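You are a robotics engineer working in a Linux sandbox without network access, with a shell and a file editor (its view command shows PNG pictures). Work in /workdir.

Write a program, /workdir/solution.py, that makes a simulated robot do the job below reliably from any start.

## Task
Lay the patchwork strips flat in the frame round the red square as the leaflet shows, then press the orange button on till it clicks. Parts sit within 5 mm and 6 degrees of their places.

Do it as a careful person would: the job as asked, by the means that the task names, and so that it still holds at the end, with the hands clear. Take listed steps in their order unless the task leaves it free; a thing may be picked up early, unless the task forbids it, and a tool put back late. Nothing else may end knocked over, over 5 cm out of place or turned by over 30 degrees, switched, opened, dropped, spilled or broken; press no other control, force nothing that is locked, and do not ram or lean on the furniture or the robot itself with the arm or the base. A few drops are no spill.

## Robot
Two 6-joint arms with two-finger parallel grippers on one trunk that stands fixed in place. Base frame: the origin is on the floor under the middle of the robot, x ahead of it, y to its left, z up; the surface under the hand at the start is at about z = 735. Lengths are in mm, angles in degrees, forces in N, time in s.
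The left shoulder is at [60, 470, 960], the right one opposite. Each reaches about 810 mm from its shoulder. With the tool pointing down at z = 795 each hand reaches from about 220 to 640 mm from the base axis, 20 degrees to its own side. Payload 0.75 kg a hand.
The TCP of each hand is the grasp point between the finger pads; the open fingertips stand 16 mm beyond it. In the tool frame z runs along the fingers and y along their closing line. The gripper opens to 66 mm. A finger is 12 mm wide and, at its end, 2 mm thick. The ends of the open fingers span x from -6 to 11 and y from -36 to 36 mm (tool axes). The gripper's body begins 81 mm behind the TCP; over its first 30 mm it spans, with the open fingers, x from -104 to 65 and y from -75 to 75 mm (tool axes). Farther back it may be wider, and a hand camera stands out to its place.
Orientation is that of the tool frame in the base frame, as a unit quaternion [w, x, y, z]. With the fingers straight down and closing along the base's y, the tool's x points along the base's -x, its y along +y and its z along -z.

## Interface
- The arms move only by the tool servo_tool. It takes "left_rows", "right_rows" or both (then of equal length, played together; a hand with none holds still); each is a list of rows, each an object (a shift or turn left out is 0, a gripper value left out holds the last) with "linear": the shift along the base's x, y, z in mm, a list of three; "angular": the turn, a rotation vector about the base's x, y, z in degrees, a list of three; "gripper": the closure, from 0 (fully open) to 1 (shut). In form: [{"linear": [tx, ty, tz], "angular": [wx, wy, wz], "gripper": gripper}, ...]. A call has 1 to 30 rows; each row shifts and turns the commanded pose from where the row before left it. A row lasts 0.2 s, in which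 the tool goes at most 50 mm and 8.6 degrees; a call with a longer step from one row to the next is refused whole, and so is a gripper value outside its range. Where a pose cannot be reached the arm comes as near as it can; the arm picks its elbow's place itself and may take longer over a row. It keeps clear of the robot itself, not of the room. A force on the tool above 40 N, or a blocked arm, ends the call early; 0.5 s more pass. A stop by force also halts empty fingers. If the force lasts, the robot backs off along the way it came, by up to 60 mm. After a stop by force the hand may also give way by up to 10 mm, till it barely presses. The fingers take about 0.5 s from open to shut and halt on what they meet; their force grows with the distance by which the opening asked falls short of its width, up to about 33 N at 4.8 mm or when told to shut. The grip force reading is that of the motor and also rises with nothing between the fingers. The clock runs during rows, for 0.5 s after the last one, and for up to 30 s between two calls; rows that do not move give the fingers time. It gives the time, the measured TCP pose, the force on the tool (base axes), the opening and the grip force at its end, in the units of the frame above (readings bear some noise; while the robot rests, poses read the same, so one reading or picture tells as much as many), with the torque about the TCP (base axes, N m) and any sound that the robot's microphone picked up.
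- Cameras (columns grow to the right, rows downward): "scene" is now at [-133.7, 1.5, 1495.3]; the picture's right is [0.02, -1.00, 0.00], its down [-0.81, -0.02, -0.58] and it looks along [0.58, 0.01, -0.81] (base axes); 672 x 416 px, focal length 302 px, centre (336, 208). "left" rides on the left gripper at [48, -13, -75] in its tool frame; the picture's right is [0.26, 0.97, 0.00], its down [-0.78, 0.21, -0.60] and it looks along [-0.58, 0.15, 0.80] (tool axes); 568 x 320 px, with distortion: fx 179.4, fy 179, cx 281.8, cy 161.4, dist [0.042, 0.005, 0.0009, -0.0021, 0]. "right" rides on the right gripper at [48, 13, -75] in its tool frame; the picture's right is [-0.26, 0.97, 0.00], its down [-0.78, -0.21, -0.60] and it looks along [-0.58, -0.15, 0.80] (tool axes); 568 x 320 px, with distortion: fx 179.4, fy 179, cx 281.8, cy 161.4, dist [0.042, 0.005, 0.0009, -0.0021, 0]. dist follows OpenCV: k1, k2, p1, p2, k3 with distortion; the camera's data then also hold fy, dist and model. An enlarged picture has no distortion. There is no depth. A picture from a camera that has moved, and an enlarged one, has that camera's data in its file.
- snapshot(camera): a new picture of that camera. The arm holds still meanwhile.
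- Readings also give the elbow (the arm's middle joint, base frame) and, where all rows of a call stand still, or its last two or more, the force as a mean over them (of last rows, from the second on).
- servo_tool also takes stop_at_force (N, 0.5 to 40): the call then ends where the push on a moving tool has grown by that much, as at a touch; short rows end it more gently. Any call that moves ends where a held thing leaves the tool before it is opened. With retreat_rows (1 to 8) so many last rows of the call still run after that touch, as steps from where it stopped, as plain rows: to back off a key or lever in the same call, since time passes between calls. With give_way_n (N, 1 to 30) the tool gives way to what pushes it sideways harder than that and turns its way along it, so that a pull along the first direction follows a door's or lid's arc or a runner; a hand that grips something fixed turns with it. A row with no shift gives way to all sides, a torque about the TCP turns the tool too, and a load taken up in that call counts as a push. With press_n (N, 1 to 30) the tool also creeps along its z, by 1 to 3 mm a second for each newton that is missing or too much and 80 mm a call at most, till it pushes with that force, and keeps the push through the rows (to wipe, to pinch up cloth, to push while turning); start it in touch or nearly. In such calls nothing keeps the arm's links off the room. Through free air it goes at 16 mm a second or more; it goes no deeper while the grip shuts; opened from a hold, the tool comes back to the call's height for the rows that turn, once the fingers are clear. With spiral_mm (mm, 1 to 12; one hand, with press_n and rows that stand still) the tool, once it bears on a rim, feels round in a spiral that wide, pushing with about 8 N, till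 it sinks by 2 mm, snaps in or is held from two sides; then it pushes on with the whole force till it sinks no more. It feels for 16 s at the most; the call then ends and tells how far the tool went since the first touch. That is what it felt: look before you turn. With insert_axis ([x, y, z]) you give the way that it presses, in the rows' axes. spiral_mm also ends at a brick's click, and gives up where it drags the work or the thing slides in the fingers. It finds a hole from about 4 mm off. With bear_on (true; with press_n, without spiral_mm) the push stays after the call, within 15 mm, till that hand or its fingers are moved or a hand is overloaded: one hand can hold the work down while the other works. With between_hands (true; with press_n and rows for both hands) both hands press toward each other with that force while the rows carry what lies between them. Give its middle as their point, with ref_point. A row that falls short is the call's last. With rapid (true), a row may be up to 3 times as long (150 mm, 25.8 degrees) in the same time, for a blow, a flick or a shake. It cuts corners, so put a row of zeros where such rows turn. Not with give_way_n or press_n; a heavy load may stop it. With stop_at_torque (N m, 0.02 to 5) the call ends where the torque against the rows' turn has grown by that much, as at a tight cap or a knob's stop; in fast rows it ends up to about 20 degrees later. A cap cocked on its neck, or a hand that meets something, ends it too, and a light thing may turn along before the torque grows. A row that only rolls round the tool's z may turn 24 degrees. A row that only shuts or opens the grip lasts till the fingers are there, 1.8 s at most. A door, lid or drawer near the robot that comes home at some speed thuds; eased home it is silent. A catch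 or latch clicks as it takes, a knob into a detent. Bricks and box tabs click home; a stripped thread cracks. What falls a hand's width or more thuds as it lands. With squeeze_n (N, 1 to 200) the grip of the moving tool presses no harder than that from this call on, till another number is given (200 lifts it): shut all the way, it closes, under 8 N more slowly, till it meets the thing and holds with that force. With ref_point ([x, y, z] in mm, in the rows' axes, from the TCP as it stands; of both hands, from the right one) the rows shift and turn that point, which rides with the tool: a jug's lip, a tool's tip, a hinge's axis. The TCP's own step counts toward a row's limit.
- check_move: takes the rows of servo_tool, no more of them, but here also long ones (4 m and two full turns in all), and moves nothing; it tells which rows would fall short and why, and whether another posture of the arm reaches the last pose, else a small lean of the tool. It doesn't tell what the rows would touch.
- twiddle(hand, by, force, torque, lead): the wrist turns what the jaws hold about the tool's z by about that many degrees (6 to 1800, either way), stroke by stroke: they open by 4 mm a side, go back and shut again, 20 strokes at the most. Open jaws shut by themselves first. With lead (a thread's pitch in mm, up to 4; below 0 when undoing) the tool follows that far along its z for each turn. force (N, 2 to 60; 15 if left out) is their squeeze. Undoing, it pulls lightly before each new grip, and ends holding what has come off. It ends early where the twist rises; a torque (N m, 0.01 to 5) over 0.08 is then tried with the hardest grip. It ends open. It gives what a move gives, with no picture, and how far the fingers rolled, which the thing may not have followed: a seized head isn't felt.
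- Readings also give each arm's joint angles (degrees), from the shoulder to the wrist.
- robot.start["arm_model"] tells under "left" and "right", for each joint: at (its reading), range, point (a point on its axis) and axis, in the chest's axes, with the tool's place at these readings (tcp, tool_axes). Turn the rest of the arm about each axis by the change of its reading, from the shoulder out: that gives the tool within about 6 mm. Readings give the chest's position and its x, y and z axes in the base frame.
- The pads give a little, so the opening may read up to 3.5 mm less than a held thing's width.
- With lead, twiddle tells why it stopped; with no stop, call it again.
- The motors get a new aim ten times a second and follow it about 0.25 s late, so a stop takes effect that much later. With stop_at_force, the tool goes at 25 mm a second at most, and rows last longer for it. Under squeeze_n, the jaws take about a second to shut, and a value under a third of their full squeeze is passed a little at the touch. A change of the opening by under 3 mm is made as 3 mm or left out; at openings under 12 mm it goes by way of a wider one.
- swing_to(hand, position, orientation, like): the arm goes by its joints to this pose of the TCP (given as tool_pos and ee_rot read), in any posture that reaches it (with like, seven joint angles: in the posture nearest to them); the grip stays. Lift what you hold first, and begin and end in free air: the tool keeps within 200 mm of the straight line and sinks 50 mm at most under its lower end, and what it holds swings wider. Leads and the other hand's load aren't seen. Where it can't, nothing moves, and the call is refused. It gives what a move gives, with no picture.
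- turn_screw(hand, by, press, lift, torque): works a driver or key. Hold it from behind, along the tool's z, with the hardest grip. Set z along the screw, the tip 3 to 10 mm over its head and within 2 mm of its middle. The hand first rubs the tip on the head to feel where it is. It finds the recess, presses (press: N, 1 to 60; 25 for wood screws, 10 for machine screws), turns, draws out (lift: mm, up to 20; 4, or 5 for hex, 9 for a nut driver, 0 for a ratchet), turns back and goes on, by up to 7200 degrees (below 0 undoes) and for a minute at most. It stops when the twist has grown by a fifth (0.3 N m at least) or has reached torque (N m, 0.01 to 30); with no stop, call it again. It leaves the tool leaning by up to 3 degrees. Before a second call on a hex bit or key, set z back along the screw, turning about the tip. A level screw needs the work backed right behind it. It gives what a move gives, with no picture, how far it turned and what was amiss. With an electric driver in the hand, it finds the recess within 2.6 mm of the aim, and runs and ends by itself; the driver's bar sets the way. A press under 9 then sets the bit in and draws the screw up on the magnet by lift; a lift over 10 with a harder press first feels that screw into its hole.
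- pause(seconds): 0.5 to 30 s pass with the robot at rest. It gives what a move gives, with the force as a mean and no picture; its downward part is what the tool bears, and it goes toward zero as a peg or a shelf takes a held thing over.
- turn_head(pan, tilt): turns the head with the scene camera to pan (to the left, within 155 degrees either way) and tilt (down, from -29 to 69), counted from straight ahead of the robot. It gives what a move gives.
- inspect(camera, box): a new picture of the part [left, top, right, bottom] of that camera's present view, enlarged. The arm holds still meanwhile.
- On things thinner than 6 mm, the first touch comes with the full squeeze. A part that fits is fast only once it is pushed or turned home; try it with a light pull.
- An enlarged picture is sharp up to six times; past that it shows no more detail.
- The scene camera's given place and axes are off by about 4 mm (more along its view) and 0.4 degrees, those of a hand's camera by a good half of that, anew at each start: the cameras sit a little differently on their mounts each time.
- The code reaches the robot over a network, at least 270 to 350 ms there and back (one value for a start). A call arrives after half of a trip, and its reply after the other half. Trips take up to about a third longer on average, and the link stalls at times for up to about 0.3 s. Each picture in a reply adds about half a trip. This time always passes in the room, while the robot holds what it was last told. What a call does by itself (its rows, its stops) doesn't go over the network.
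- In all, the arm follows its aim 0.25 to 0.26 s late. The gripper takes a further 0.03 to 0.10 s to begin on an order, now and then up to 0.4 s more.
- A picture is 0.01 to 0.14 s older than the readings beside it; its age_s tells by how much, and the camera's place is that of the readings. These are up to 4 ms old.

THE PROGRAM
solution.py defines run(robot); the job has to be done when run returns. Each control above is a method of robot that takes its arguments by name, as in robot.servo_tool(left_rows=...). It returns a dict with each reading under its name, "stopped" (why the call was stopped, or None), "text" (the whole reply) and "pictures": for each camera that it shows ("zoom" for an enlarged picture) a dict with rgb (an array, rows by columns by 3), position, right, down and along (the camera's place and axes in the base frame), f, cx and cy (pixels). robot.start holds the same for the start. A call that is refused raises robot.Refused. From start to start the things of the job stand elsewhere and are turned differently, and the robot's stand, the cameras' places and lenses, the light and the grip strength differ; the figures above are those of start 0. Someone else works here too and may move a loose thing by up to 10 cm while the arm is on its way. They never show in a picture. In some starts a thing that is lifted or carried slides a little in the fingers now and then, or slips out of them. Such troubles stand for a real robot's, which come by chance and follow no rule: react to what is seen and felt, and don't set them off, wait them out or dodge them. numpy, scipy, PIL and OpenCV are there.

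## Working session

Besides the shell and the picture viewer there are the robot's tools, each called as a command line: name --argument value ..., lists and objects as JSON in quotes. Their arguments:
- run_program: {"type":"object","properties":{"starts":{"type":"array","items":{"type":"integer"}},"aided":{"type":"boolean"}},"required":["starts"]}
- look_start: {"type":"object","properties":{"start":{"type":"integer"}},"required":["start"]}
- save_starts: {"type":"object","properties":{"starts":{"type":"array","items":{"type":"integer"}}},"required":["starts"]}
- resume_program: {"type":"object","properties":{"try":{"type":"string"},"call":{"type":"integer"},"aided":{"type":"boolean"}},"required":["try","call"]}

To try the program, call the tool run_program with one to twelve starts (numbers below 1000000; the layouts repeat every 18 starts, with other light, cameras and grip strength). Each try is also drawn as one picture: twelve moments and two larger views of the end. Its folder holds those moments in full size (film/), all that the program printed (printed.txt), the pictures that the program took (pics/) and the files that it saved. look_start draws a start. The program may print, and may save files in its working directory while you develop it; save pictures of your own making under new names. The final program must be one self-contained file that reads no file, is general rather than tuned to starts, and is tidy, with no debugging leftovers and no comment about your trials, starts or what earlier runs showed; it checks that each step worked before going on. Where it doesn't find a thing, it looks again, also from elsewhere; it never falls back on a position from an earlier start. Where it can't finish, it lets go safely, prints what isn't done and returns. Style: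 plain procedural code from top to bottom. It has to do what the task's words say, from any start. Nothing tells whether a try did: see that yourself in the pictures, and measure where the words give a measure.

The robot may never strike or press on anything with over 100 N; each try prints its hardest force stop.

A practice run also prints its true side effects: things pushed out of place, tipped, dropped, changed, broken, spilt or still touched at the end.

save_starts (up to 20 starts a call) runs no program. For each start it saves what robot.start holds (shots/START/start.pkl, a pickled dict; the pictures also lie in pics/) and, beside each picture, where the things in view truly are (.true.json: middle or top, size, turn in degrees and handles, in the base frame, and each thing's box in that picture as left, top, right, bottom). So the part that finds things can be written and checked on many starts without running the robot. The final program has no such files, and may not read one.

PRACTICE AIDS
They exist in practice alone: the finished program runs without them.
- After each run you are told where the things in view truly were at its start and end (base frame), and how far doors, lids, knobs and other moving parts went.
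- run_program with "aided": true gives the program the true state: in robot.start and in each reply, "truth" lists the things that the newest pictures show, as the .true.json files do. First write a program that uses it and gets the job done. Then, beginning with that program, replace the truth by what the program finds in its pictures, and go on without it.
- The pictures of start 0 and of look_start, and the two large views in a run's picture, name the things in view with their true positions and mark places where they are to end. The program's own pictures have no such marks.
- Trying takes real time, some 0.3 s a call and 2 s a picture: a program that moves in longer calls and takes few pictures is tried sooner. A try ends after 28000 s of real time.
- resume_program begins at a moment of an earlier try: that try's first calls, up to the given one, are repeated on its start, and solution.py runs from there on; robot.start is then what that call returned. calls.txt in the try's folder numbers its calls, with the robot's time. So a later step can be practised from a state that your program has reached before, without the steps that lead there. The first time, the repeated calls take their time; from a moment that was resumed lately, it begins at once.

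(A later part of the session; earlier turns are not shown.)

```bash
cd /workdir && cat src/a_geometry.py src/b_fit.py
```

```text
import cv2
import numpy as np
from scipy import ndimage
from scipy.optimize import linprog
from scipy.spatial import ConvexHull
from scipy.spatial.transform import Rotation

# ---------------------------------------------------------------- the kit

TABLE_Z = 735.0
MAT_Z = 741.0
MAT = np.array([360.0, 880.0])
FLOOR = 7.0            # heights in the frame, from its underside
WALL = 16.0
PIN_TOP = 29.0
OUTER = 116.0          # half widths of the frame
INNER = 100.5
WIDTH = 20.0           # section of a strip
THICK = 16.0
TIP = 16.0             # from the tool point to the ends of the fingers

# The gripper's rail, bracket, motor and camera, as corners in the tool's axes.
GRIPPER_BOXES = [([-22, -75, -112], [22, 75, -81]), ([-104, -24, -135], [-22, 24, -78]),
                 ([-28, -25, -225], [28, 25, -112]), ([22, -30, -112], [66, 30, -68])]

RINGS = [
    [("yellow", 40), ("pink", 60), ("teal", 60), ("blue", 80)],
    [("cream", 80), ("yellow", 100), ("green", 100), ("purple", 120)],
    [("pink", 120), ("white", 140), ("blue", 140), ("teal", 160)],
    [("yellow", 160), ("cream", 180), ("purple", 180), ("green", 200)],
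]

# Log ratios of red and of blue to green, against the grey of the mat.
TINTS = {"red": (0.94, -0.06), "orange": (0.65, -0.7), "yellow": (0.14, -0.52), "pink": (0.27, 0.05),
         "teal": (-0.49, 0.02), "blue": (-0.15, 0.39), "cream": (0.1, -0.18), "green": (-0.3, -0.37),
         "purple": (0.28, 0.39), "white": (0.0, 0.0), "brown": (0.3, -0.23), "wood": (0.15, -0.24),
         "grey": (0.0, 0.0)}


class Setback(Exception):
    """A step did not go as planned; the arms withdraw and the table is looked over again."""


# ---------------------------------------------------------------- geometry

X, Y, Z = np.eye(3)


def unit(v):
    return v / (np.linalg.norm(v, axis=-1, keepdims=True) + 1e-12)


def bell(value, width):
    return np.exp(-0.5 * (value / width) ** 2)


def ramp(value, low, high):
    return np.clip((value - low) / (high - low), 0, 1)


def shift(x=0.0, y=0.0, z=0.0):
    T = np.eye(4)
    T[:3, 3] = x, y, z
    return T


def turn(x=0.0, y=0.0, z=0.0):
    """The pose turned by a rotation vector in degrees."""
    T = np.eye(4)
    T[:3, :3] = cv2.Rodrigues(np.radians([x, y, z]))[0]
    return T


def inverse(T):
    return np.linalg.inv(T)


def apply(T, points):
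    return np.asarray(points, float) @ T[:3, :3].T + T[:3, 3]


def moved(T, twist):
    """The pose shifted by twist[:3] and turned about its own origin by twist[3:], in base axes."""
    out = turn(*twist[3:]) @ T
    out[..., :3, 3] = T[..., :3, 3] + twist[:3]
    return out


def twist_between(A, B):
    spin = Rotation.from_matrix(B[:3, :3] @ A[:3, :3].T).as_rotvec(degrees=True)
    return np.r_[B[:3, 3] - A[:3, 3], spin]


def yaw_of(T):
    return np.degrees(np.arctan2(T[1, 0], T[0, 0]))


def corners(low, high):
    return np.array([[x, y, z] for x in (low[0], high[0]) for y in (low[1], high[1])
                     for z in (low[2], high[2])], float)


def convex(points, radius=0.0, shortest=7.0, piece=14.0):
    """A convex solid rounded by radius: its faces, and its edges cut into short pieces."""
    points = np.asarray(points, float)
    hull = ConvexHull(points)
    edges = []
    for i, neighbours in enumerate(hull.neighbors):
        for k, j in enumerate(neighbours):
            first, second = hull.equations[i, :3], hull.equations[j, :3]
            a, b = points[np.delete(hull.simplices[i], k)]
            length = np.linalg.norm(b - a)
            if j > i and first @ second < 0.9999 and length >= shortest:
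                count = int(np.ceil(length / piece))
                step = (b - a) / count
                edges += [[a + step * (m + 0.5), step / 2, first, second] for m in range(count)]
    planes = np.unique(hull.equations.round(6), axis=0) - [0, 0, 0, radius]
    return {"points": points, "planes": planes, "radius": radius,
            "edges": np.array(edges).reshape(-1, 4, 3)}


def block(size, radius=0.0, centre=(0, 0, 0), **cut):
    half = np.array(size) / 2 - radius
    return convex(corners(-half, half) + centre, radius, **cut)


def frame_solids():
    profile = [(OUTER, 0), (OUTER, WALL - 3), (OUTER - 3, WALL), (INNER + 1.5, WALL),
               (INNER, WALL - 1.5), (INNER, FLOOR)]
    wall = [[r, side * r, z] for r, z in profile for side in (-1, 1)]
    solids = [convex(apply(turn(z=90 * k), wall), shortest=50) for k in range(4)]
    return solids + [block([6, 6, PIN_TOP - FLOOR + 2], 2.95, [0, 0, (PIN_TOP + FLOOR - 2) / 2])]


def button_solids():
    angles = np.radians(np.arange(0, 360, 22.5))
    rings = [(9.55, -4.0), (9.55, 1.3), (4.5, 4.0)]
    return [convex([[r * np.cos(a), r * np.sin(a), z] for r, z in rings for a in angles], 3.0, shortest=1.5)]


def finger_points(opening, shares):
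    """Corners of cuts through both fingers, at shares of the way from their ends to where they bend."""
    end = corners([-2.1, 0, TIP], [7.75, 2.1, TIP])[::2]
    bend = corners([-15, 3.5, -20], [14, 20.5, -20])[::2]
    finger = np.concatenate([end + share * (bend - end) for share in shares]) + [0, opening / 2, 0]
    return np.array([finger, finger * [1, -1, 1]])


def fingertip_solids(opening):
    blades = [convex(points, piece=4) for points in finger_points(opening, [0, 1])]
    return [dict(blade, edges=blade["edges"][blade["edges"][:, 0, 2] > -5]) for blade in blades]


def finger_solids(opening, margin):
    knuckle = np.r_[corners([-23, 5, -50], [24, 25, -42]), corners([-18, 6, -81], [16, 25, -80])]
    knuckles = [np.r_[bend, (knuckle + [0, opening / 2, 0]) * [1, side, 1]]
                for bend, side in zip(finger_points(opening, [1]), (1, -1))]
    return [convex(points, margin) for points in [*finger_points(opening, [0, 1]), *knuckles]]


def gripper_points(opening):
    """Points of the fingers and the gripper's body that would touch something first."""
    boxes = [corners(*box) for box in GRIPPER_BOXES]
    middles = [(box[1::2] + box[[3, 7, 1, 5]]) / 2 for box in boxes]
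    return np.concatenate([*finger_points(opening, [0, 0.14, 0.28, 0.45, 0.7, 1]), *boxes, *middles])


def hidden(eye, points, bodies, slack=1.0):
    """Which points lie behind some body, seen from eye."""
    out = np.zeros(len(points), bool)
    reach = 1 - slack / np.linalg.norm(points - eye, axis=1)
    for body in bodies:
        local = inverse(body["pose"])
        start, rays = apply(local, eye), (points - eye) @ local[:3, :3].T
        for solid in body["solids"]:
            normals = solid["planes"][:, :3]
            rate = rays @ normals.T
            cross = -(normals @ start + solid["planes"][:, 3]) / np.where(abs(rate) < 1e-9, 1e-9, rate)
            enter = np.where(rate < 0, cross, 0).max(1)
            leave = np.where(rate >= 0, cross, 9).min(1)
            out |= (enter < leave) & (enter < reach)
    return out


def make_bodies():
    """All things on the table, the pieces in the leaflet's order, each with its place in the frame."""
    def body(name, colour, solids, **more):
        return name, dict(name=name, colour=colour, solids=solids, pose=None, sure=False, laid=False,
                          tries=0, pushes=[], rests=[], hands=[], misses=[], **more)

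    level = FLOOR + THICK / 2
    board = apply(turn(y=30), corners([-3, -212, 0], [20, 212, 300]))
    bodies = [body("mat", "grey", [block([*MAT, 6], 0, [0, 0, -3], piece=30)]),
              body("leaflet", "grey", [convex(board)]),
              body("frame", "brown", frame_solids()),
              body("red square", "red", [block([39.6, 39.6, THICK], 1.5, piece=8)], cloth=True,
                   size=np.array([40, 40, THICK]), turns=4, place=shift(z=level), ring=0)]
    for ring, strips in enumerate(RINGS, 1):
        for side, (colour, length) in enumerate(strips):
            # A strip's x runs along it and its y points away from the red square.
            place = turn(z=-90 * (side + 1)) @ shift(-10 if side in (1, 2) else 0, 10 + WIDTH * ring, level)
            solid = block([length - 0.4, WIDTH - 0.4, THICK], 1.5, piece=9)
            bodies.append(body(f"{colour} {length} mm strip", colour, [solid], cloth=True,
                               size=np.array([length, WIDTH, THICK]), turns=2, place=place, ring=ring))
    bodies.append(body("orange button", "orange", button_solids(), size=np.array([25.0, 25.0, 14.0]),
                       clicked=False, turns=12, place=shift(z=FLOOR + THICK + 7), ring=5))
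    return {name: dict(body, number=number) for number, (name, body) in enumerate(bodies)}


def pieces(bodies):
    return [body for body in bodies.values() if "size" in body]


def located(bodies, but=None):
    return [body for body in bodies.values() if body["pose"] is not None and body is not but]


def clearance(points, bodies):
    """For each point, about how far it is from the nearest of the bodies."""
    least = np.full(np.shape(points)[:-1], 999.0)
    for body in bodies:
        local = apply(inverse(body["pose"]), points)
        for solid in body["solids"]:
            least = np.minimum(least, (local @ solid["planes"][:, :3].T + solid["planes"][:, 3]).max(-1))
    return least


def beyond(body, half, points):
    """How far points lie outside a rectangle round the body's middle, seen from above."""
    return (abs(apply(inverse(body["pose"]), points)[..., :2]) - half).max(-1)


# ---------------------------------------------------------------- fitting models to pictures

SCAN = 32              # samples to either side of an edge


def as_view(picture):
    pose = np.eye(4)
    pose[:3] = np.array([picture[key] for key in ("right", "down", "along", "position")], float).T
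    pose[:3, :3] = Rotation.from_matrix(pose[:3, :3]).as_matrix()
    return {"rgb": np.asarray(picture["rgb"], np.float32), "pose": pose, "grey": np.zeros(2),
            "n": BOT.n if "BOT" in globals() else 0,  # dev
            "f": np.array([picture["f"], picture.get("fy", picture["f"])]),
            "centre": np.array([picture["cx"], picture["cy"]]) - 0.5,
            "dist": np.array(picture.get("dist", np.zeros(5)), float), "covers": []}


def moved_view(view, motion):
    covers = [dict(cover, pose=motion @ cover["pose"]) for cover in view["covers"]]
    return dict(view, pose=motion @ view["pose"], covers=covers)


def project(view, points):
    """Pixels of points; far outside the picture for those behind the camera."""
    local = apply(inverse(view["pose"]), points)
    depth = np.maximum(local[..., 2], 0.2 * np.linalg.norm(local, axis=-1))
    x, y = local[..., 0] / depth, local[..., 1] / depth
    k1, k2, p1, p2, k3 = view["dist"]
    r = x * x + y * y
    gain = 1 + r * (k1 + r * (k2 + r * k3))
    bent = np.stack([x * gain + 2 * p1 * x * y + p2 * (r + 2 * x * x),
                     y * gain + p1 * (r + 2 * y * y) + 2 * p2 * x * y], -1)
    return np.where(local[..., 2:] > 0, bent * view["f"] + view["centre"], -9999)


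def colours_at(view, points):
    """Colours at an array of points; NaN outside the picture."""
    pixels = project(view, points).astype(np.float32).reshape(len(points), -1, 2)
    colours = cv2.remap(view["rgb"], pixels, None, cv2.INTER_LINEAR, borderValue=(np.nan,) * 3)
    return colours.reshape(np.shape(points))


def tint(rgb):
    """Log ratios of red and blue to green, and log brightness; deep yellows all count alike."""
    log = np.log(rgb + 6.0)
    return np.stack([log[..., 0] - log[..., 1], np.maximum(log[..., 2] - log[..., 1], -0.72), log.mean(-1)], -1)


def outline(eye, body):
    """Pieces of the body's edges that face the eye: middle, half length, normal, and whether a crease."""
    start = apply(inverse(body["pose"]), eye)
    found = []
    for solid in body["solids"]:
        middle, half, first, second = solid["edges"].transpose(1, 0, 2)
        sight = unit(start - middle)
        facing = np.sort([(first * sight).sum(1), (second * sight).sum(1)], axis=0)
        # Cloth that is seen at a grazing angle does not show its colour.
        grazing = 0.2 * body.get("cloth", False)
        rim = (facing[0] < grazing) & (facing[1] >= grazing)
        crease = (facing[0] > 0.25) & body.get("cloth", False)
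        outward = unit(first + second)
        normal = unit(np.cross(half, sight))
        downward = (first - second) * np.sign((second - first) @ body["pose"][2, :3] + 1e-9)[:, None]
        normal *= np.sign((normal * np.where(rim[:, None], outward, downward)).sum(1, keepdims=True) + 1e-9)
        middle = middle + solid["radius"] * np.where(rim[:, None], normal, outward)
        found.append(np.c_[middle, half, normal, crease][rim | crease])
    found = np.concatenate(found)
    axes = body["pose"][:3, :3]
    return apply(body["pose"], found[:, :3]), found[:, 3:6] @ axes.T, found[:, 6:9] @ axes.T, found[:, 9] > 0


def lever(points, normals, origin):
    """How far each point goes along its normal per unit of a twist about origin."""
    return np.c_[normals, np.radians(np.cross(points - origin, normals))]


def either_side(profile, widths):
    """Means of each profile over so many samples before and after each sample."""
    index, each = np.arange(2 * SCAN + 1), np.arange(len(profile))[:, None]
    width = np.minimum(np.maximum(widths.round().astype(int), 1)[:, None], np.minimum(index, 2 * SCAN - index))
    total = np.cumsum(profile, 1) - profile / 2
    count = np.maximum(width, 1)[..., None]
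    return (total - total[each, index - width]) / count, (total[each, index + width] - total) / count


def contrast(inside, outside):
    """How much two patches differ in tint, brightness and roughness."""
    change = (tint(inside[..., :3]) - tint(outside[..., :3])) * [1, 1, 0.6]
    return np.hypot(np.linalg.norm(change, axis=-1), inside[..., 3] - outside[..., 3])


def scan_edges(view, body, spread, bodies, origin, scale):
    """For each visible piece of the body's edges, how edge-like the picture is at each offset across it."""
    eye = view["pose"][:3, 3]
    middle, half, normal, crease = outline(eye, body)
    others = [b for b in bodies if b["name"] != body["name"]] + view["covers"]
    probes = np.concatenate([middle + 0.7 * half, middle - 0.7 * half])
    seen = np.isfinite(colours_at(view, probes)[:, 0])
    if seen.any():
        seen &= ~(hidden(eye, probes, others, 2.5) | hidden(eye, probes, [body], 12.0))
    seen = seen.reshape(2, -1).all(0)
    sight = unit(middle - eye)
    pixel = np.linalg.norm(middle - eye, axis=1) * (sight @ view["pose"][:3, 2]) / view["f"][0]
    seen &= (pixel > 0) & (pixel < 2.6) & (np.linalg.norm(np.cross(half, sight), axis=1) > 0.6 * pixel)
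    if not seen.any():
        return None
    middle, half, normal, crease, pixel = (a[seen] for a in (middle, half, normal, crease, pixel))
    effect = lever(middle, normal, origin) @ spread
    step = np.maximum(np.maximum(0.5 * pixel, 0.15), (3 * scale * np.linalg.norm(effect, axis=1) + 5) / SCAN)
    across = np.arange(-SCAN, SCAN + 1)[None, :, None, None] * (step[:, None] * normal)[:, None, None]
    along = np.linspace(-0.9, 0.9, 10)[None, None, :, None] * half[:, None, None]
    samples = colours_at(view, middle[:, None, None] + across + along)
    blind = np.isnan(samples[..., 0]).any(2)
    samples = np.nan_to_num(samples)
    profile = np.dstack([samples.mean(2), np.log(samples[..., 2] + 6).std(2), blind])

    inside, outside = either_side(profile, np.maximum(1.6, 2.5 * pixel) / step)
    strength = contrast(inside, outside)
    if body.get("cloth"):
        # The pattern of the cloth makes edges too, but they vanish over a wider stretch.
        strength = np.minimum(strength, 1.3 * contrast(*either_side(profile, 5.0 / step)))
    own = np.array(TINTS[body["colour"]])
    apart = np.linalg.norm(tint(np.array([inside, outside])[..., :3])[..., :2] - view["grey"] - own, axis=-1)
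    strength *= 0.1 + 0.9 * bell(np.maximum(apart[0], apart[1] * crease[:, None]), 0.12 + 0.35 * np.linalg.norm(own))
    strength[inside[..., 4] + outside[..., 4] > 0] = 0
    slope = (np.gradient(profile[..., :3], axis=1) * unit(outside[..., :3] - inside[..., :3])).sum(-1)
    return {"effect": effect, "step": step, "pixel": pixel, "score": strength / (strength + 0.15),
            "slope": ndimage.gaussian_filter1d(slope, 1.0, axis=1)}


def search_edges(effect, step, score):
    """A rough guess at the unknowns, by trying many at random, six unknowns at a time."""
    random, guess = np.random.default_rng(0), np.zeros(effect.shape[1])
    for first in range(0, len(guess), 6):
        part = effect[:, first:first + 6]
        each = np.flatnonzero(abs(part).sum(1) > 0)
        if len(each) == 0:
            continue
        tries = random.normal(size=(3000, part.shape[1]))
        tries[:1000] *= 0.4
        for blur, scatter in ((3.0, 0.3), (2.0, 0.15), (1.2, 0.07), (0.8, 0.03), (0.6, 0.0)):
            smooth = ndimage.gaussian_filter1d(score ** 2, blur, axis=1)
            at = np.rint((effect[each] @ guess + tries @ part[each].T) / step[each]).astype(int) + SCAN
            merit = smooth[each, np.clip(at, 0, 2 * SCAN)].mean(1) * np.exp(-0.008 * (tries ** 2).sum(1))
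            best = tries[np.argsort(-merit)[:40]]
            tries = np.r_[best, np.repeat(best, 25, 0) + scatter * random.normal(size=(1000, part.shape[1]))]
        guess[first:first + 6] = best[0]
    return guess


def match_edges(scans, start, search):
    """The unknowns that lay the models' edges on those of the pictures, and how well each edge agrees."""
    effect, step, pixel, score, slope = (np.concatenate([s[key] for s in scans])
                                         for key in ("effect", "step", "pixel", "score", "slope"))
    each, index = np.arange(len(step)), np.arange(-SCAN, SCAN + 1)
    noise = 0.3 + 0.4 * pixel
    change = search_edges(effect, step, score) if search else 0 * start
    for window in (3.0, 2.0, 1.5):
        gap = (index * step[:, None] - (effect @ change)[:, None]) / noise[:, None]
        peak = np.argmax(score * bell(gap, 2.5 * window), 1)
        near = bell(index + SCAN - peak[:, None], 2.5) * np.maximum(slope, 1e-3) ** 2
        offset = step * (near @ index) / near.sum(1)
        for _ in range(4):
            trust = ramp(score[each, peak], 0, 0.4) ** 2
            trust /= (1 + ((offset - effect @ change) / (window * noise)) ** 2) ** 2
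            weighted = effect.T * trust / noise ** 2 / 3
            change = np.linalg.solve(weighted @ effect + np.eye(len(start)), weighted @ offset - start)
    return start + change, trust


def about(origin, twist):
    """The motion that a twist about origin makes."""
    return moved(shift(*origin), twist) @ shift(*-origin)


def fit_edges(links, bodies, origin):
    """Fits unknowns of unit spread to pictures.

    A link (view, body, spread) says that in this view the body is off by the twist spread @ unknowns about
    origin. Returns the unknowns and, for each link, how well each visible edge agrees (0 to 1).
    """
    unknowns = np.zeros(links[0][2].shape[1])
    for scale in (1.0, 0.4):
        scans = []
        for view, body, spread in links:
            back = inverse(about(origin, spread @ unknowns))
            scans.append(scan_edges(moved_view(view, back), body, spread, bodies, origin, scale))
        if not any(scans):
            return 0 * unknowns, [np.zeros(0) for _ in links]
        unknowns, trust = match_edges([scan for scan in scans if scan], unknowns, scale == 1.0)
    return unknowns, np.split(trust, np.cumsum([len(scan["step"]) if scan else 0 for scan in scans])[:-1])


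def support(trusts):
    """The share of the visible edges that agree."""
    return np.concatenate(trusts).sum() / max(sum(map(len, trusts)), 4)


def fit_body(views, body, bodies, spread):
    """Where the body truly lies, near its supposed pose."""
    unknowns, trusts = fit_edges([(view, body, spread) for view in views], bodies, body["pose"][:3, 3])
    return {"pose": moved(body["pose"], spread @ unknowns), "support": support(trusts)}
```

```bash
cd /workdir && cat src/c_survey.py src/d_motion.py
```

```text
# ---------------------------------------------------------------- finding things on the table

CELL = 2.5             # mm per cell of the plan view


def flat_spread(shift_mm, turn_deg):
    return np.diag([shift_mm, shift_mm, 0.0, 0.0, 0.0, turn_deg])


def own_spread(pose, shifts, turns):
    """A spread given in the axes of the pose."""
    return np.kron(np.eye(2), pose[:3, :3]) @ np.diag([*shifts, *turns])


def recentred(spread, pose, origin):
    """A spread of twists about the pose's origin, written as twists about another."""
    return np.r_[spread[:3] + np.cross(np.radians(spread[3:].T), origin - pose[:3, 3]).T, spread[3:]]


def plan_view(views):
    """The table from above: place, tint and fine texture of each cell."""
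    fine = np.mgrid[190:880:CELL / 2, -680:680:CELL / 2, MAT_Z + 8:MAT_Z + 9][..., 0].transpose(1, 2, 0)
    colours = np.full(fine.shape, np.nan, np.float32)
    for view in views:
        colours = np.where(np.isnan(colours), colours_at(view, fine), colours)
    seen = ndimage.binary_erosion(np.isfinite(colours[..., 0]), iterations=4)
    colours = np.nan_to_num(colours)
    light = ndimage.gaussian_filter(tint(colours)[..., 2], 0.5)
    detail = ndimage.uniform_filter(abs(light - ndimage.median_filter(light, 7)), 3)
    detail = ndimage.median_filter(detail[::2, ::2], 5)
    grain = np.percentile(detail[seen[::2, ::2]], 25)
    texture = (detail - 1.3 * grain) / (0.006 + 0.7 * grain)
    tints = tint(cv2.GaussianBlur(colours, (0, 0), 1.3))[::2, ::2]
    tints[..., :2] -= views[0]["grey"]
    return {"points": fine[::2, ::2], "tints": tints, "texture": texture, "seen": seen[::2, ::2]}


def filled(values, known):
    """The values, with the nearest known one in each cell that is not known."""
    return values[tuple(ndimage.distance_transform_edt(~known, return_distances=False, return_indices=True))]


def likeness(plan, colour):
    """How much each cell looks like the colour, be it paled by bright light or deepened by shade."""
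    tints, own = plan["tints"][..., :2], np.array(TINTS[colour])
    size = np.linalg.norm(own)
    if size == 0:
        return bell(np.linalg.norm(tints, axis=-1), 0.11) * plan["seen"]
    share = tints @ own / size ** 2
    aside = np.linalg.norm(tints - share[..., None] * own, axis=-1)
    return bell(aside, 0.04 + 0.14 * size) * ramp(share, 0.25, 0.65) * ramp(share, 2.0, 1.45) * plan["seen"]


def best_matches(plan, evidence, patches, yaws, count=1, bonus=0.0):
    """Poses at which a pattern of weighted patches (x, y, length, width, weight) fits the evidence best."""
    radius = int(max(np.hypot(abs(x) + a / 2, abs(y) + b / 2) for x, y, a, b, _ in patches) / CELL) + 1
    cells = np.mgrid[-radius:radius + 1, -radius:radius + 1, 0:1][..., 0].transpose(1, 2, 0) * CELL
    scores = []
    for yaw in yaws:
        local = apply(turn(z=-yaw), cells)
        kernel = np.zeros(local.shape[:2])
        for x, y, a, b, weight in patches:
            patch = ramp((abs(local[..., :2] - [x, y]) - [a / 2, b / 2]).max(-1), CELL / 2, -CELL / 2)
            kernel += weight * patch / patch.sum()
        scores.append(cv2.filter2D(evidence.astype(np.float32), -1, kernel, borderType=cv2.BORDER_CONSTANT))
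    score, yaw = np.max(scores, 0) + bonus, np.array(yaws)[np.argmax(scores, 0)]
    found = []
    for _ in range(count):
        at = np.unravel_index(score.argmax(), score.shape)
        found.append((score[at], shift(*plan["points"][at][:2], MAT_Z) @ turn(z=yaw[at])))
        score[np.linalg.norm(plan["points"] - plan["points"][at], axis=-1) < 22] = -9
    return found


def find_mat(views, plan, bodies):
    """Finds the dark mat, and returns the correction of the scene camera that its known shape gives."""
    mat, (a, b) = bodies["mat"], MAT
    light = filled(plan["tints"][..., 2], plan["seen"])
    relief = np.clip(light - ndimage.gaussian_filter(light, 6), -0.06, 0.06)
    border = [patch for side in (-1, 1) for out in (-1, 1) for patch in
              [(0, side * (b / 2 + 7 * out), a, 12, out),
               *((side * (a / 2 + 7 * out), end * (b / 2 - 80), 12, 160, 0.7 * out) for end in (-1, 1))]]
    eye, spread = views[0]["pose"][:3, 3], np.diag([4, 4, 5, 0.3, 0.3, 0.3])
    fits = []
    for score, pose in best_matches(plan, relief * plan["seen"], border, np.arange(-12, 12.1, 1.0), 4):
        pose = on_level(views[0], pose @ shift(z=8), MAT_Z)
        slide = recentred(flat_spread(7, 0.7), pose, eye)
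        unknowns, trusts = fit_edges([(view, dict(mat, pose=pose), np.c_[-spread, slide]) for view in views], [], eye)
        agreement = min(support([trust]) for trust in trusts)
        fits.append((score * agreement, about(eye, slide @ unknowns[6:]) @ pose, unknowns[:6], agreement))
    note("mats", [(round(float(f[0] / f[3]), 2), round(float(f[3]), 2)) for f in fits])  # dev
    _, pose, unknowns, agreement = max(fits, key=lambda fit: fit[0])
    mat.update(pose=pose, sure=True)
    return about(eye, spread @ unknowns), agreement


def mat_grey(view, bodies):
    """The tint of the bare mat in a picture, or None if too little of it shows."""
    points = apply(bodies["mat"]["pose"], np.mgrid[-170:171:10, -430:431:10, 0:1].reshape(3, -1).T)
    points = points[np.isfinite(colours_at(view, points)[:, 0])]
    if bodies["frame"]["pose"] is not None:
        points = points[beyond(bodies["frame"], OUTER, points) > 10]
    points = points[~hidden(view["pose"][:3, 3], points, located(bodies) + view["covers"])]
    return np.median(tint(colours_at(view, points)), 0)[:2] if len(points) > 60 else None


def find_frame(views, plan, bodies):
    frame = bodies["frame"]
    walls = [patch for side in (-1, 1) for patch in
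             ((side * 108, 0, 14, 230, 0.25), (0, side * 108, 230, 14, 0.25),
              (side * 135, 0, 12, 230, -0.15), (0, side * 130, 230, 12, -0.15))]
    off_mat = beyond(bodies["mat"], MAT / 2, plan["points"]) > 0
    _, pose = best_matches(plan, likeness(plan, "brown"), walls, np.arange(-44, 45, 2), bonus=-1.0 * off_mat)[0]
    fit = fit_body(views, dict(frame, pose=pose), [], flat_spread(4, 1.5))
    if fit["support"] < 0.3:
        raise Setback("the frame is not to be seen")
    return fit["pose"]


def find_leaflet(plan, bodies):
    """The foot of the leaflet, by the two dark drawings in its lowest row."""
    behind = apply(inverse(bodies["mat"]["pose"]), plan["points"])[..., 0] - MAT[0] / 2
    light = plan["tints"][..., 2]
    dark = ramp(ndimage.maximum_filter(light, (1, 45)) - light, 0.3, 0.7) * plan["seen"] * (behind > 0)
    pattern = [(65, 0, 70, 85, 1), (60, -136, 70, 70, 1), (12, -65, 18, 220, -0.8),
               (65, -72, 70, 35, -0.5), (65, 60, 70, 16, -0.3), (60, -195, 70, 20, -0.4)]
    return best_matches(plan, dark, pattern, np.arange(-16, 17, 2), bonus=-1.0 * (behind < 0))[0][1] @ shift(z=-6)


def on_level(view, pose, z):
    """The pose slid along the line of sight to the height z."""
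    sight = pose[:3, 3] - view["pose"][:3, 3]
    return shift(*sight * (z - pose[2, 3]) / sight[2]) @ pose


def ground_height(bodies, piece, point):
    """The height of what a piece would lie on with its middle at this point."""
    below = [other["pose"][2, 3] + THICK / 2 for other in pieces(bodies) if other["name"] != piece["name"]
             and other["pose"] is not None and other["sure"] and beyond(other, other["size"][:2] / 2, point) < 3]
    if beyond(bodies["frame"], INNER, point) < 0:
        below.append(MAT_Z + FLOOR)
    return max(below + [MAT_Z if beyond(bodies["mat"], MAT / 2, point) < 0 else TABLE_Z])


def leaning_pose(bodies, piece, pose):
    """How the piece would come to rest on whatever lies below it."""
    foot, half = shift(*pose[:2, 3]) @ turn(z=yaw_of(pose)), piece["size"] / 2
    sole = np.mgrid[-1:1:41j, -1:1:15j, 0:1].reshape(3, -1).T * (half - 1.5)
    sole = sole[clearance(sole, [dict(piece, pose=np.eye(4))]) < -1]
    levels, normal = np.arange(TABLE_Z, MAT_Z + 45), Z
    for _ in range(3):
        under = sole * np.sqrt(1 - normal ** 2) - half[2] * normal * [1, 1, 0]
        points = apply(foot, under)
        inside = clearance(points[:, None] + levels[:, None] * Z, located(bodies, but=piece)) < 0.1
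        floor = np.where(beyond(bodies["frame"], OUTER, points) < 0, MAT_Z + FLOOR, TABLE_Z)
        # The lowest plane that is above all these points.
        plane = linprog(Z, -(under + Z), -np.maximum((inside * levels).max(1), floor), bounds=(None, None)).x
        normal = unit(np.r_[-plane[:2].clip(-1, 1), 1])
    tilt = np.degrees(np.arccos(normal[2])) * unit(np.cross(Z, normal))
    pose = foot @ shift(z=plane[2] + half[2] / normal[2]) @ turn(*tilt)
    return pose @ turn(z=np.degrees(np.arctan2(pose[2, 1], pose[2, 0] + 1e-3))) if piece["ring"] == 5 else pose


def loose_spread(view, piece, pose):
    """What one picture leaves open about a piece that may lean on something."""
    tip = min(8, 450 / piece["size"][0])
    spread = own_spread(pose, [2.5, 2.5, 0], [10, tip, tip / 2 + 1])
    spread[:3, 2] = 5 * unit(pose[:3, 3] - view["pose"][:3, 3])
    return spread


def corners_of(piece, pose):
    return apply(pose, corners(-piece["size"] / 2, piece["size"] / 2))


def lies_level(bodies, piece, pose):
    """Whether a piece can lie flat there, and does not hang over the mat's edge or reach into something."""
    edge = beyond(bodies["mat"], MAT / 2, np.r_[corners_of(piece, pose), [pose[:3, 3]]])
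    tipping = edge[-1] > -4 and edge.min() < 3 and beyond(bodies["frame"], INNER, pose[:3, 3]) > 0
    section = np.mgrid[-0.5:0.5:21j, -0.5:0.5:5j, -0.5:0].reshape(3, -1).T * (piece["size"] - [1, 1, 6])
    section = section[clearance(section, [dict(piece, pose=np.eye(4))]) < 0]
    certain = [body for body in located(bodies, but=piece) if body["sure"]]
    return not tipping and clearance(apply(pose, section), certain).min() > -2.9


def fit_lying(views, piece, pose, bodies):
    """Fits a piece near pose as lying flat, and failing that as lying aslant."""
    others = located(bodies, but=piece)
    length, _, thick = piece["size"]
    level = shift(*pose[:3, 3]) @ turn(z=yaw_of(pose))
    level = on_level(views[0], level, ground_height(bodies, piece, pose[:3, 3]) + thick / 2)
    flat = fit_body(views, dict(piece, pose=level), others,
                    own_spread(level, [4.5, 3, 0], [0, 0, 2 + 200 / length]))
    flat["sure"] = flat["support"] > 0.62 and lies_level(bodies, piece, flat["pose"])
    if flat["sure"]:
        return flat
    start = on_level(views[0], flat["pose"], level[2, 3] + 4)
    if piece["ring"] == 5:
        return dict(flat, pose=leaning_pose(bodies, piece, start))
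    return dict(fit_body(views, dict(piece, pose=start), others, loose_spread(views[0], piece, start)), sure=False)


def tint_error(views, piece, pose, others):
    """How far the colour seen where the piece should be is from its own, in units of what is usual."""
    points = apply(pose, np.mgrid[-0.42:0.42:100j, -0.25:0.25:5j, 0.3:1].reshape(3, -1).T * piece["size"])
    own, errors = np.array(TINTS[piece["colour"]]), []
    for view in views:
        colours = colours_at(view, points)
        colours[hidden(view["pose"][:3, 3], points + 4 * Z, others + view["covers"])] = np.nan
        patches = colours.reshape(10, 10, 5, 3)
        tints = tint(patches.mean((1, 2)))[:, :2] - view["grey"]
        error = np.linalg.norm(tints - own, axis=1) / (0.09 + 0.3 * np.linalg.norm(own))
        # The frame's floor is nearly the colour of the cream and yellow cloth, but it is smooth.
        smooth = np.log(patches[..., 2] + 6).std(1).mean(1) < 0.055
        error[smooth & (np.linalg.norm(tints - TINTS["wood"], axis=1) < 0.05)] += 2
        errors += list(error[np.isfinite(error)])
    return np.mean(errors) if errors else 0.0


def find_piece(views, plan, bodies, piece, ruled_out):
    """Searches all the table but where the things ruled out are seen; returns the best fit."""
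    others = located(bodies, but=piece)
    length, width, _ = piece["size"]
    evidence = likeness(plan, piece["colour"])
    local = apply(inverse(bodies["mat"]["pose"]), plan["points"])
    off_mat = beyond(bodies["mat"], MAT / 2, plan["points"])
    covered = np.zeros(evidence.shape, np.uint8)
    for body in ruled_out:
        for solid in body["solids"] if body["name"] != "mat" else []:
            shadow = [on_level(views[0], shift(*p), MAT_Z + 8)[:2, 3] for p in apply(body["pose"], solid["points"])]
            cells = np.rint((shadow - plan["points"][0, 0, :2]) / CELL).astype(np.int32)
            cv2.fillConvexPoly(covered, cv2.convexHull(cells[:, ::-1].copy()), 1)
    if piece["colour"] in ("white", "cream"):
        on_wood = beyond(bodies["frame"], OUTER, plan["points"]) < 0
        bare = (off_mat < -7) & ~on_wood
        woven = ramp(plan["texture"] - on_wood, 0.3, 1.3)
        light = plan["tints"][..., 2]
        plain = bare & plan["seen"] & ~ndimage.binary_dilation(covered, iterations=4)
        usual = ndimage.median_filter(filled(light, plain), footprint=(np.indices((41, 41)) % 5).sum(0) == 0)
        evidence *= np.where(bare, ramp(light - usual, 0.15, 0.4) * (0.5 + 0.5 * woven), woven)
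    evidence = evidence * (1 - covered)
    pattern = [(0, 0, length - 2, width - 2, 1)] + [patch for side in (-1, 1) for patch in (
        (side * (length / 2 + 13), 0, 8, width - 4, -0.45), (0, side * (width / 2 + 15), length, 6, -0.25))]
    bonus = -0.15 * ramp(off_mat, 0, 100) - 1.0 * ((off_mat > 140) | (local[..., 0] < -MAT[0] / 2 - 30))
    fits = [{"pose": None, "sure": False, "support": 0.0, "merit": 0.45}]
    matches = best_matches(plan, evidence, pattern, np.arange(0, 360 / piece["turns"], 5), 3, bonus)
    for score, pose in matches:
        if score > max(0.15, matches[0][0] - 0.3):
            fit = fit_lying(views, piece, pose @ shift(z=8), bodies)
            fit["merit"] = fit["support"] + 0.5 * score - 0.2 * tint_error(views, piece, fit["pose"], others)
            fit["merit"] -= sum(0.15 for spot in piece["misses"] if np.linalg.norm(fit["pose"][:3, 3] - spot) < 30)
            spine = apply(fit["pose"], np.linspace(-0.45, 0.45, 10)[:, None] * length * X)
            fit["merit"] -= np.mean(clearance(spine, [b for b in ruled_out if b["colour"] == piece["colour"]]) < 0)
            fit["score"] = score  # dev
            fits.append(fit)
    for fit in fits: fit["all"] = sorted([round(f["merit"], 2) for f in fits[1:]])  # dev
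    return max(fits, key=lambda fit: fit["merit"])


# ---------------------------------------------------------------- moving the arms

UPPER_ARM = np.hypot(60.0, 300.0)
CRANK = np.degrees(np.arctan2(60.0, 300.0))
FOREARM = 300.0
HAND = 199.8
DOWN = np.diag([-1.0, 1.0, -1.0, 1.0])
WIDEST = 66.0
TRUNK = np.array([178.0, 880.0])    # the gripper has to stay ahead of this x or above this z

# Joint angles within which the arm is at ease, and those it is not to be asked to pass.
EASY = np.array([[-150, -60, 66, -120, 30, -140], [150, 50, 150, 120, 105, 140]])
LIMITS = np.array([[-170, -95, 36, -165, 12, -165], [170, 67, 170, 165, 120, 165]])

# A joint rests short of its aim by its sag, and by its friction against the way it came.
FRICTION = np.array([0.15, 1.25, 0.38, 0.13, 0.18, 0.16])
SAG_SPREAD = np.array([0.12, 0.3, 0.3, 0.3, 0.6, 0.2])
WANDER = np.diag([0.8, 0.8, 1.2, 0.13, 0.13, 0.13])    # mm and degrees by which the aim itself strays
SHOULDER = np.eye(6)[1]
SHOULDER_STIFFNESS = 2950.0                            # N mm per degree


def joint_angles(arm, poses):
    """Joint angles for an array of tool poses, with the elbow up; out of reach the arm is straight."""
    wrist = poses[..., :3, 3] - HAND * poses[..., :3, 2] - arm["shoulder"]
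    far = np.linalg.norm(wrist, axis=-1)
    waist = np.arctan2(wrist[..., 1], wrist[..., 0])
    bend = np.arccos(np.clip((far ** 2 - UPPER_ARM ** 2 - FOREARM ** 2) / (2 * UPPER_ARM * FOREARM), -1, 1))
    lift = np.arccos(wrist[..., 2] / far) - np.arctan2(FOREARM * np.sin(bend), UPPER_ARM + FOREARM * np.cos(bend))
    side = np.stack([-np.sin(waist), np.cos(waist), 0 * waist], -1)
    along = np.cross(side, Z) * np.sin(lift + bend)[..., None] + Z * np.cos(lift + bend)[..., None]
    M = np.stack([np.cross(side, along), side, along], -2) @ poses[..., :3, :3]
    angles = [waist, lift, bend, np.arctan2(M[..., 1, 2], M[..., 0, 2]),
              np.arccos(np.clip(M[..., 2, 2], -1, 1)), np.arctan2(M[..., 2, 1], -M[..., 2, 0])]
    return np.degrees(np.stack(angles, -1)) + [0, -CRANK, CRANK, 0, 0, 0]


def tool_pose(arm, q):
    elbow = shift(*arm["shoulder"]) @ turn(z=q[0]) @ turn(y=q[1]) @ shift(60, 0, 300) @ turn(y=q[2])
    return elbow @ shift(z=FOREARM) @ turn(z=q[3]) @ turn(y=q[4]) @ turn(z=q[5]) @ shift(z=HAND)


def take_readings(arm, reply):
    w, x, y, z = reply[arm["name"] + "_ee_rot"]
    arm["read"] = shift(*reply[arm["name"] + "_tool_pos"])
    arm["read"][:3, :3] = Rotation.from_quat([x, y, z, w]).as_matrix()
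    arm["opening"] = reply[arm["name"] + "_opening"]
    arm["force"] = np.array(reply[arm["name"] + "_contact_force"])
    arm["clicks"] += any(sound in str(reply.get("heard")) for sound in ("click", "snap"))


def forget_sag(arm):
    """Starts afresh from the pose that is read, when the commanded one is not known."""
    arm["command"] = arm["read"]
    arm["doubt"][:6, :6] += (10 * WANDER) ** 2


def make_arm(robot, name, side):
    arm = {"robot": robot, "name": name, "side": side, "shoulder": np.array([60.0, 470.0 * side, 960.0]),
           "sightings": [], "grey": np.zeros(2), "held": None, "clicks": 0, "usual support": 0.0,
           "friction": FRICTION, "doubt": np.diag(np.r_[np.zeros(6), 0.15 * FRICTION] ** 2)}
    take_readings(arm, robot.start)
    arm["given camera"] = arm["camera"] = inverse(arm["read"]) @ as_view(robot.start["pictures"][name])["pose"]
    forget_sag(arm)
    return arm


def send(arm, commands, opening=None, may_stop=False):
    """Plays commanded poses as rows; false if the arm could not follow them all."""
    rows = []
    for command in commands:
        twist = twist_between(arm["command"], command)
        parts = int(max(np.linalg.norm(twist[:3]) / 49, np.linalg.norm(twist[3:]) / 8.5)) + 1
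        rows += [{"linear": (twist[:3] / parts).tolist(), "angular": (twist[3:] / parts).tolist()}] * parts
        arm["command"] = command
    if opening is not None:
        rows[0] = dict(rows[0], gripper=float(np.clip(1 - opening / WIDEST, 0, 1)))
    for first in range(0, len(rows), 30):
        reply = arm["robot"].servo_tool(**{arm["name"] + "_rows": rows[first:first + 30]})
        take_readings(arm, reply)
        if reply["stopped"] or "out of reach" in reply["text"]:
            note("SHORT", [line[50:170] for line in reply["text"].splitlines() if "reach" in line])  # dev
            forget_sag(arm)
            if reply["stopped"] and not may_stop:
                raise Setback(reply["stopped"])
            return False
    return True


def joint_loads(arm, pose):
    """Factors on the joints' friction: that of the shoulder grows with the reach."""
    return 1 + SHOULDER * (np.linalg.norm((pose[:3, 3] - arm["shoulder"])[:2]) - 500) / 650


def learn_lag(arm, goal, way, stuck, travel):
    """Kalman update of the tool's sag and the joints' friction, from how far a move has missed its joint angles."""
    pose = tool_pose(arm, goal)
    jacobian = 100 * np.array([twist_between(pose, tool_pose(arm, goal + nudge)) for nudge in np.eye(6) / 100]).T
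    # A joint that has hardly gone anywhere may lag by more than it seems to.
    drift = np.c_[jacobian * (SAG_SPREAD * min(travel / 60, 1) + 0.06 * stuck), (0.25 + min(travel / 25, 2)) * WANDER]
    noise = np.c_[jacobian * (abs(way) < 1), WANDER]
    effect, doubt = np.c_[np.eye(6), -jacobian * way * joint_loads(arm, pose)], arm["doubt"]
    doubt[:6, :6] += drift @ drift.T
    gain = doubt @ effect.T @ inverse(effect @ doubt @ effect.T + noise @ noise.T)
    doubt -= gain @ effect @ doubt
    sag, friction = np.split(gain @ twist_between(pose, arm["read"]), 2)
    arm["friction"] = np.clip(arm["friction"] + friction, 0.6 * FRICTION, 1.5 * FRICTION)
    # Rows count from the last command, so taking it to lie lower makes the next ones allow for the sag.
    arm["command"] = moved(pose, sag)


def follow(arm, poses, opening=None, free=True):
    """Leads the read pose through poses, aiming each joint past its goal by its friction."""
    q = joint_angles(arm, np.array([arm["read"], *poses]))
    way, turned_at, aims = np.zeros(6), q[0], []
    for before, after, pose in zip(q, q[1:], poses):
        turned_at = np.where(way * (after - before) < 0, before, turned_at)
        way = np.clip(way + (after - before) / 0.08, -1, 1)
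        aims.append(after + arm["friction"] * way * joint_loads(arm, pose))
    if send(arm, [tool_pose(arm, aim) for aim in aims + 3 * aims[-1:] + [q[-1]]], opening) and free:
        gone = way * (joint_angles(arm, arm["read"]) - turned_at)
        learn_lag(arm, q[-1], way, gone < 0.1, np.linalg.norm(q[-1] - q[0]))


def line(start, end, step):
    twist = twist_between(start, end)
    count = int(max(np.linalg.norm(twist[:3]) / step, np.linalg.norm(twist[3:]) / 6, 1)) + 1
    return [moved(start, twist * (k + 1) / count) for k in range(count)]


def error_near(arm, pose):
    """The twist from the read to the true tool pose, by the sightings of the hand in like postures."""
    if not arm["sightings"]:
        return np.zeros(6)
    twists = np.array([twist for _, twist in arm["sightings"]])
    apart = np.array([np.linalg.norm(twist_between(seen, pose) * [1, 1, 1, 3, 3, 1]) for seen, _ in arm["sightings"]])
    return twists[-1] if apart[-1] < 60 else np.average(twists, 0, (50 + apart) ** -4.0)


def true_pose(arm):
    return moved(arm["read"], error_near(arm, arm["read"]))


def strain(arm, poses):
    """How near an array of poses takes the joints to their limits or the gripper to the trunk: 0 at ease, 1 there."""
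    joints = (joint_angles(arm, poses)[..., None, :] - EASY) / (LIMITS - EASY)
    worst = np.maximum(joints.max((-1, -2)), 0)
    near = poses[..., 0, 3] < TRUNK[0] + 170
    room = (points_at(poses[near], gripper_points(0)[48:80])[..., ::2] - TRUNK).max(-1).min(-1)
    worst[near] = np.maximum(worst[near], 1 - room / 15)
    return worst


def go_straight(arm, goal, step=8.0, within=99.0, opening=None, free=True):
    """Moves the tool along a line, and corrects a few times till it is within so many millimetres."""
    target = moved(goal, -error_near(arm, arm["read"]))
    if strain(arm, target[None])[0] > 1.6:
        raise Setback("out of reach")
    for _ in range(7):
        height = arm["read"][2, 3]
        follow(arm, line(arm["read"], target, step), opening, free)
        miss = twist_between(target, arm["read"])
        note("      miss", miss, arm["force"][2])  # dev
        if np.linalg.norm(miss) < within:
            return
        if free and miss[2] > 2.5 and height - arm["read"][2, 3] < 0.4 and arm["force"][2] > 7:
            send(arm, [shift(z=8 + 2 * miss[2]) @ arm["command"]] * 3)
            forget_sag(arm)
            raise Setback("the hand has come down on something")
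        within *= 1.15
    if np.linalg.norm(miss) > 8:
        raise Setback("the hand does not get where it should")


def line_up(arm, goal):
    """Hovers just above the goal, at a point from which the shoulder alone will bring the tool down to it."""
    target = moved(goal, -error_near(arm, arm["read"]))
    above = tool_pose(arm, joint_angles(arm, target) - 0.65 * SHOULDER)
    slope = (target - above)[:3, 3]
    for within in np.linspace(0.5, 1.4, 12):
        follow(arm, line(arm["read"], above, 3))
        miss = (arm["read"] - target)[:3, 3]
        note("      line", miss - slope * miss[2] / slope[2], miss[2])  # dev
        if np.linalg.norm(miss - slope * miss[2] / slope[2]) < within:
            return


def bear_down(arm, force):
    """Lowers the tool and leans on it, gradually, with up to so many newtons, then eases off.

    Most of the arm's give is in its shoulder; with only that joint aimed too low, the tool does not skid.
    """
    q = joint_angles(arm, arm["read"])
    give = SHOULDER * np.linalg.norm((arm["read"][:3, 3] - arm["shoulder"])[:2]) / SHOULDER_STIFFNESS
    send(arm, [tool_pose(arm, q + min(push, force) * give) for push in np.arange(4, force + 5, 1.5)], may_stop=True)
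    send(arm, [arm["read"]], may_stop=True)


def set_fingers(arm, opening):
    send(arm, [arm["command"]] * 3, opening)


def as_numbers(pose):
    """Place, yaw, pitch and roll of a tool pose, counted from pointing down."""
    return np.r_[pose[:3, 3], Rotation.from_matrix((pose @ DOWN)[:3, :3]).as_euler("ZYX", degrees=True)]


def as_poses(numbers):
    poses = np.tile(np.eye(4), (len(numbers), 1, 1))
    poses[:, :3, :3] = Rotation.from_euler("ZYX", numbers[:, 3:], degrees=True).as_matrix()
    poses[:, :3, 3] = numbers[:, :3]
    return poses @ DOWN


def points_at(poses, points):
    """The points as each of an array of poses carries them."""
    return points @ poses[..., :3, :3].swapaxes(-1, -2) + poses[..., None, :3, 3]


def routes(start, end, stops):
    """Ways from start to end: turning either way round, on the move or at one of the stops."""
    for laps in (-1, 0, 1):
        last = end + [0, 0, 0, 360 * laps, 0, 0]
        if abs(last[3] - start[3]) < 345:
            yield [start, last]
            for stop in [start[:2], end[:2], *stops]:
                for shares in ((0.5, 0.5), (0.1, 0.9)):
                    yield [start, *(np.r_[stop, (start + share * (last - start))[2:]] for share in shares), last]


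def travel(job, arm, goal, opening=None):
    """Goes from one pose above the table to another by the shortest way that the arm can follow."""
    mat, points = job["bodies"]["mat"], gripper_points(arm["opening"])
    load = np.zeros((1, 3))
    if arm["held"]:
        points, load = np.r_[points, corners_of(arm["held"], arm["grip"])], arm["grip"][None, :3, 3]
    errors = error_near(arm, arm["read"]), error_near(arm, goal)
    stops = [[x, y * arm["side"]] for x in (340, 410, 480, 550) for y in (120, 220, 320)]
    ways = []
    for route in routes(as_numbers(true_pose(arm)), as_numbers(goal), stops):
        counts = [int(max(np.linalg.norm((b - a)[:3]) / 32, np.linalg.norm((b - a)[3:]) / 7.5)) + 1
                  for a, b in zip(route, route[1:])]
        poses = as_poses(np.concatenate([np.linspace(a, b, n + 1)[1:] for a, b, n in zip(route, route[1:], counts)]))
        reads = moved(poses, -np.mean(errors, 0))
        faults = (ramp(strain(arm, reads), 1.0, 1.6).sum() + (abs(np.diff(joint_angles(arm, reads), axis=0)) > 30).sum()
                  + ramp(clearance(points_at(poses, points), [job["bodies"]["leaflet"]]).min(1), 10, -10).sum())
        brink = ramp(apply(inverse(mat["pose"]), points_at(poses, load))[..., 0] + MAT[0] / 2, 40, 0).sum()
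        ways.append((len(poses) + 100 * faults + 3 * brink * bool(arm["held"]), faults, poses))
    _, faults, poses = min(ways, key=lambda way: way[0])
    note("    travel", len(poses), faults)  # dev
    if faults > 3 and goal[2, 3] < MAT_Z + 200:
        raise Setback("no way there")
    follow(arm, [moved(pose, -error) for pose, error in zip(poses, np.linspace(*errors, len(poses) + 1)[1:])], opening)


def parking_pose(arm):
    return shift(220, 490 * arm["side"], 1070) @ DOWN
```

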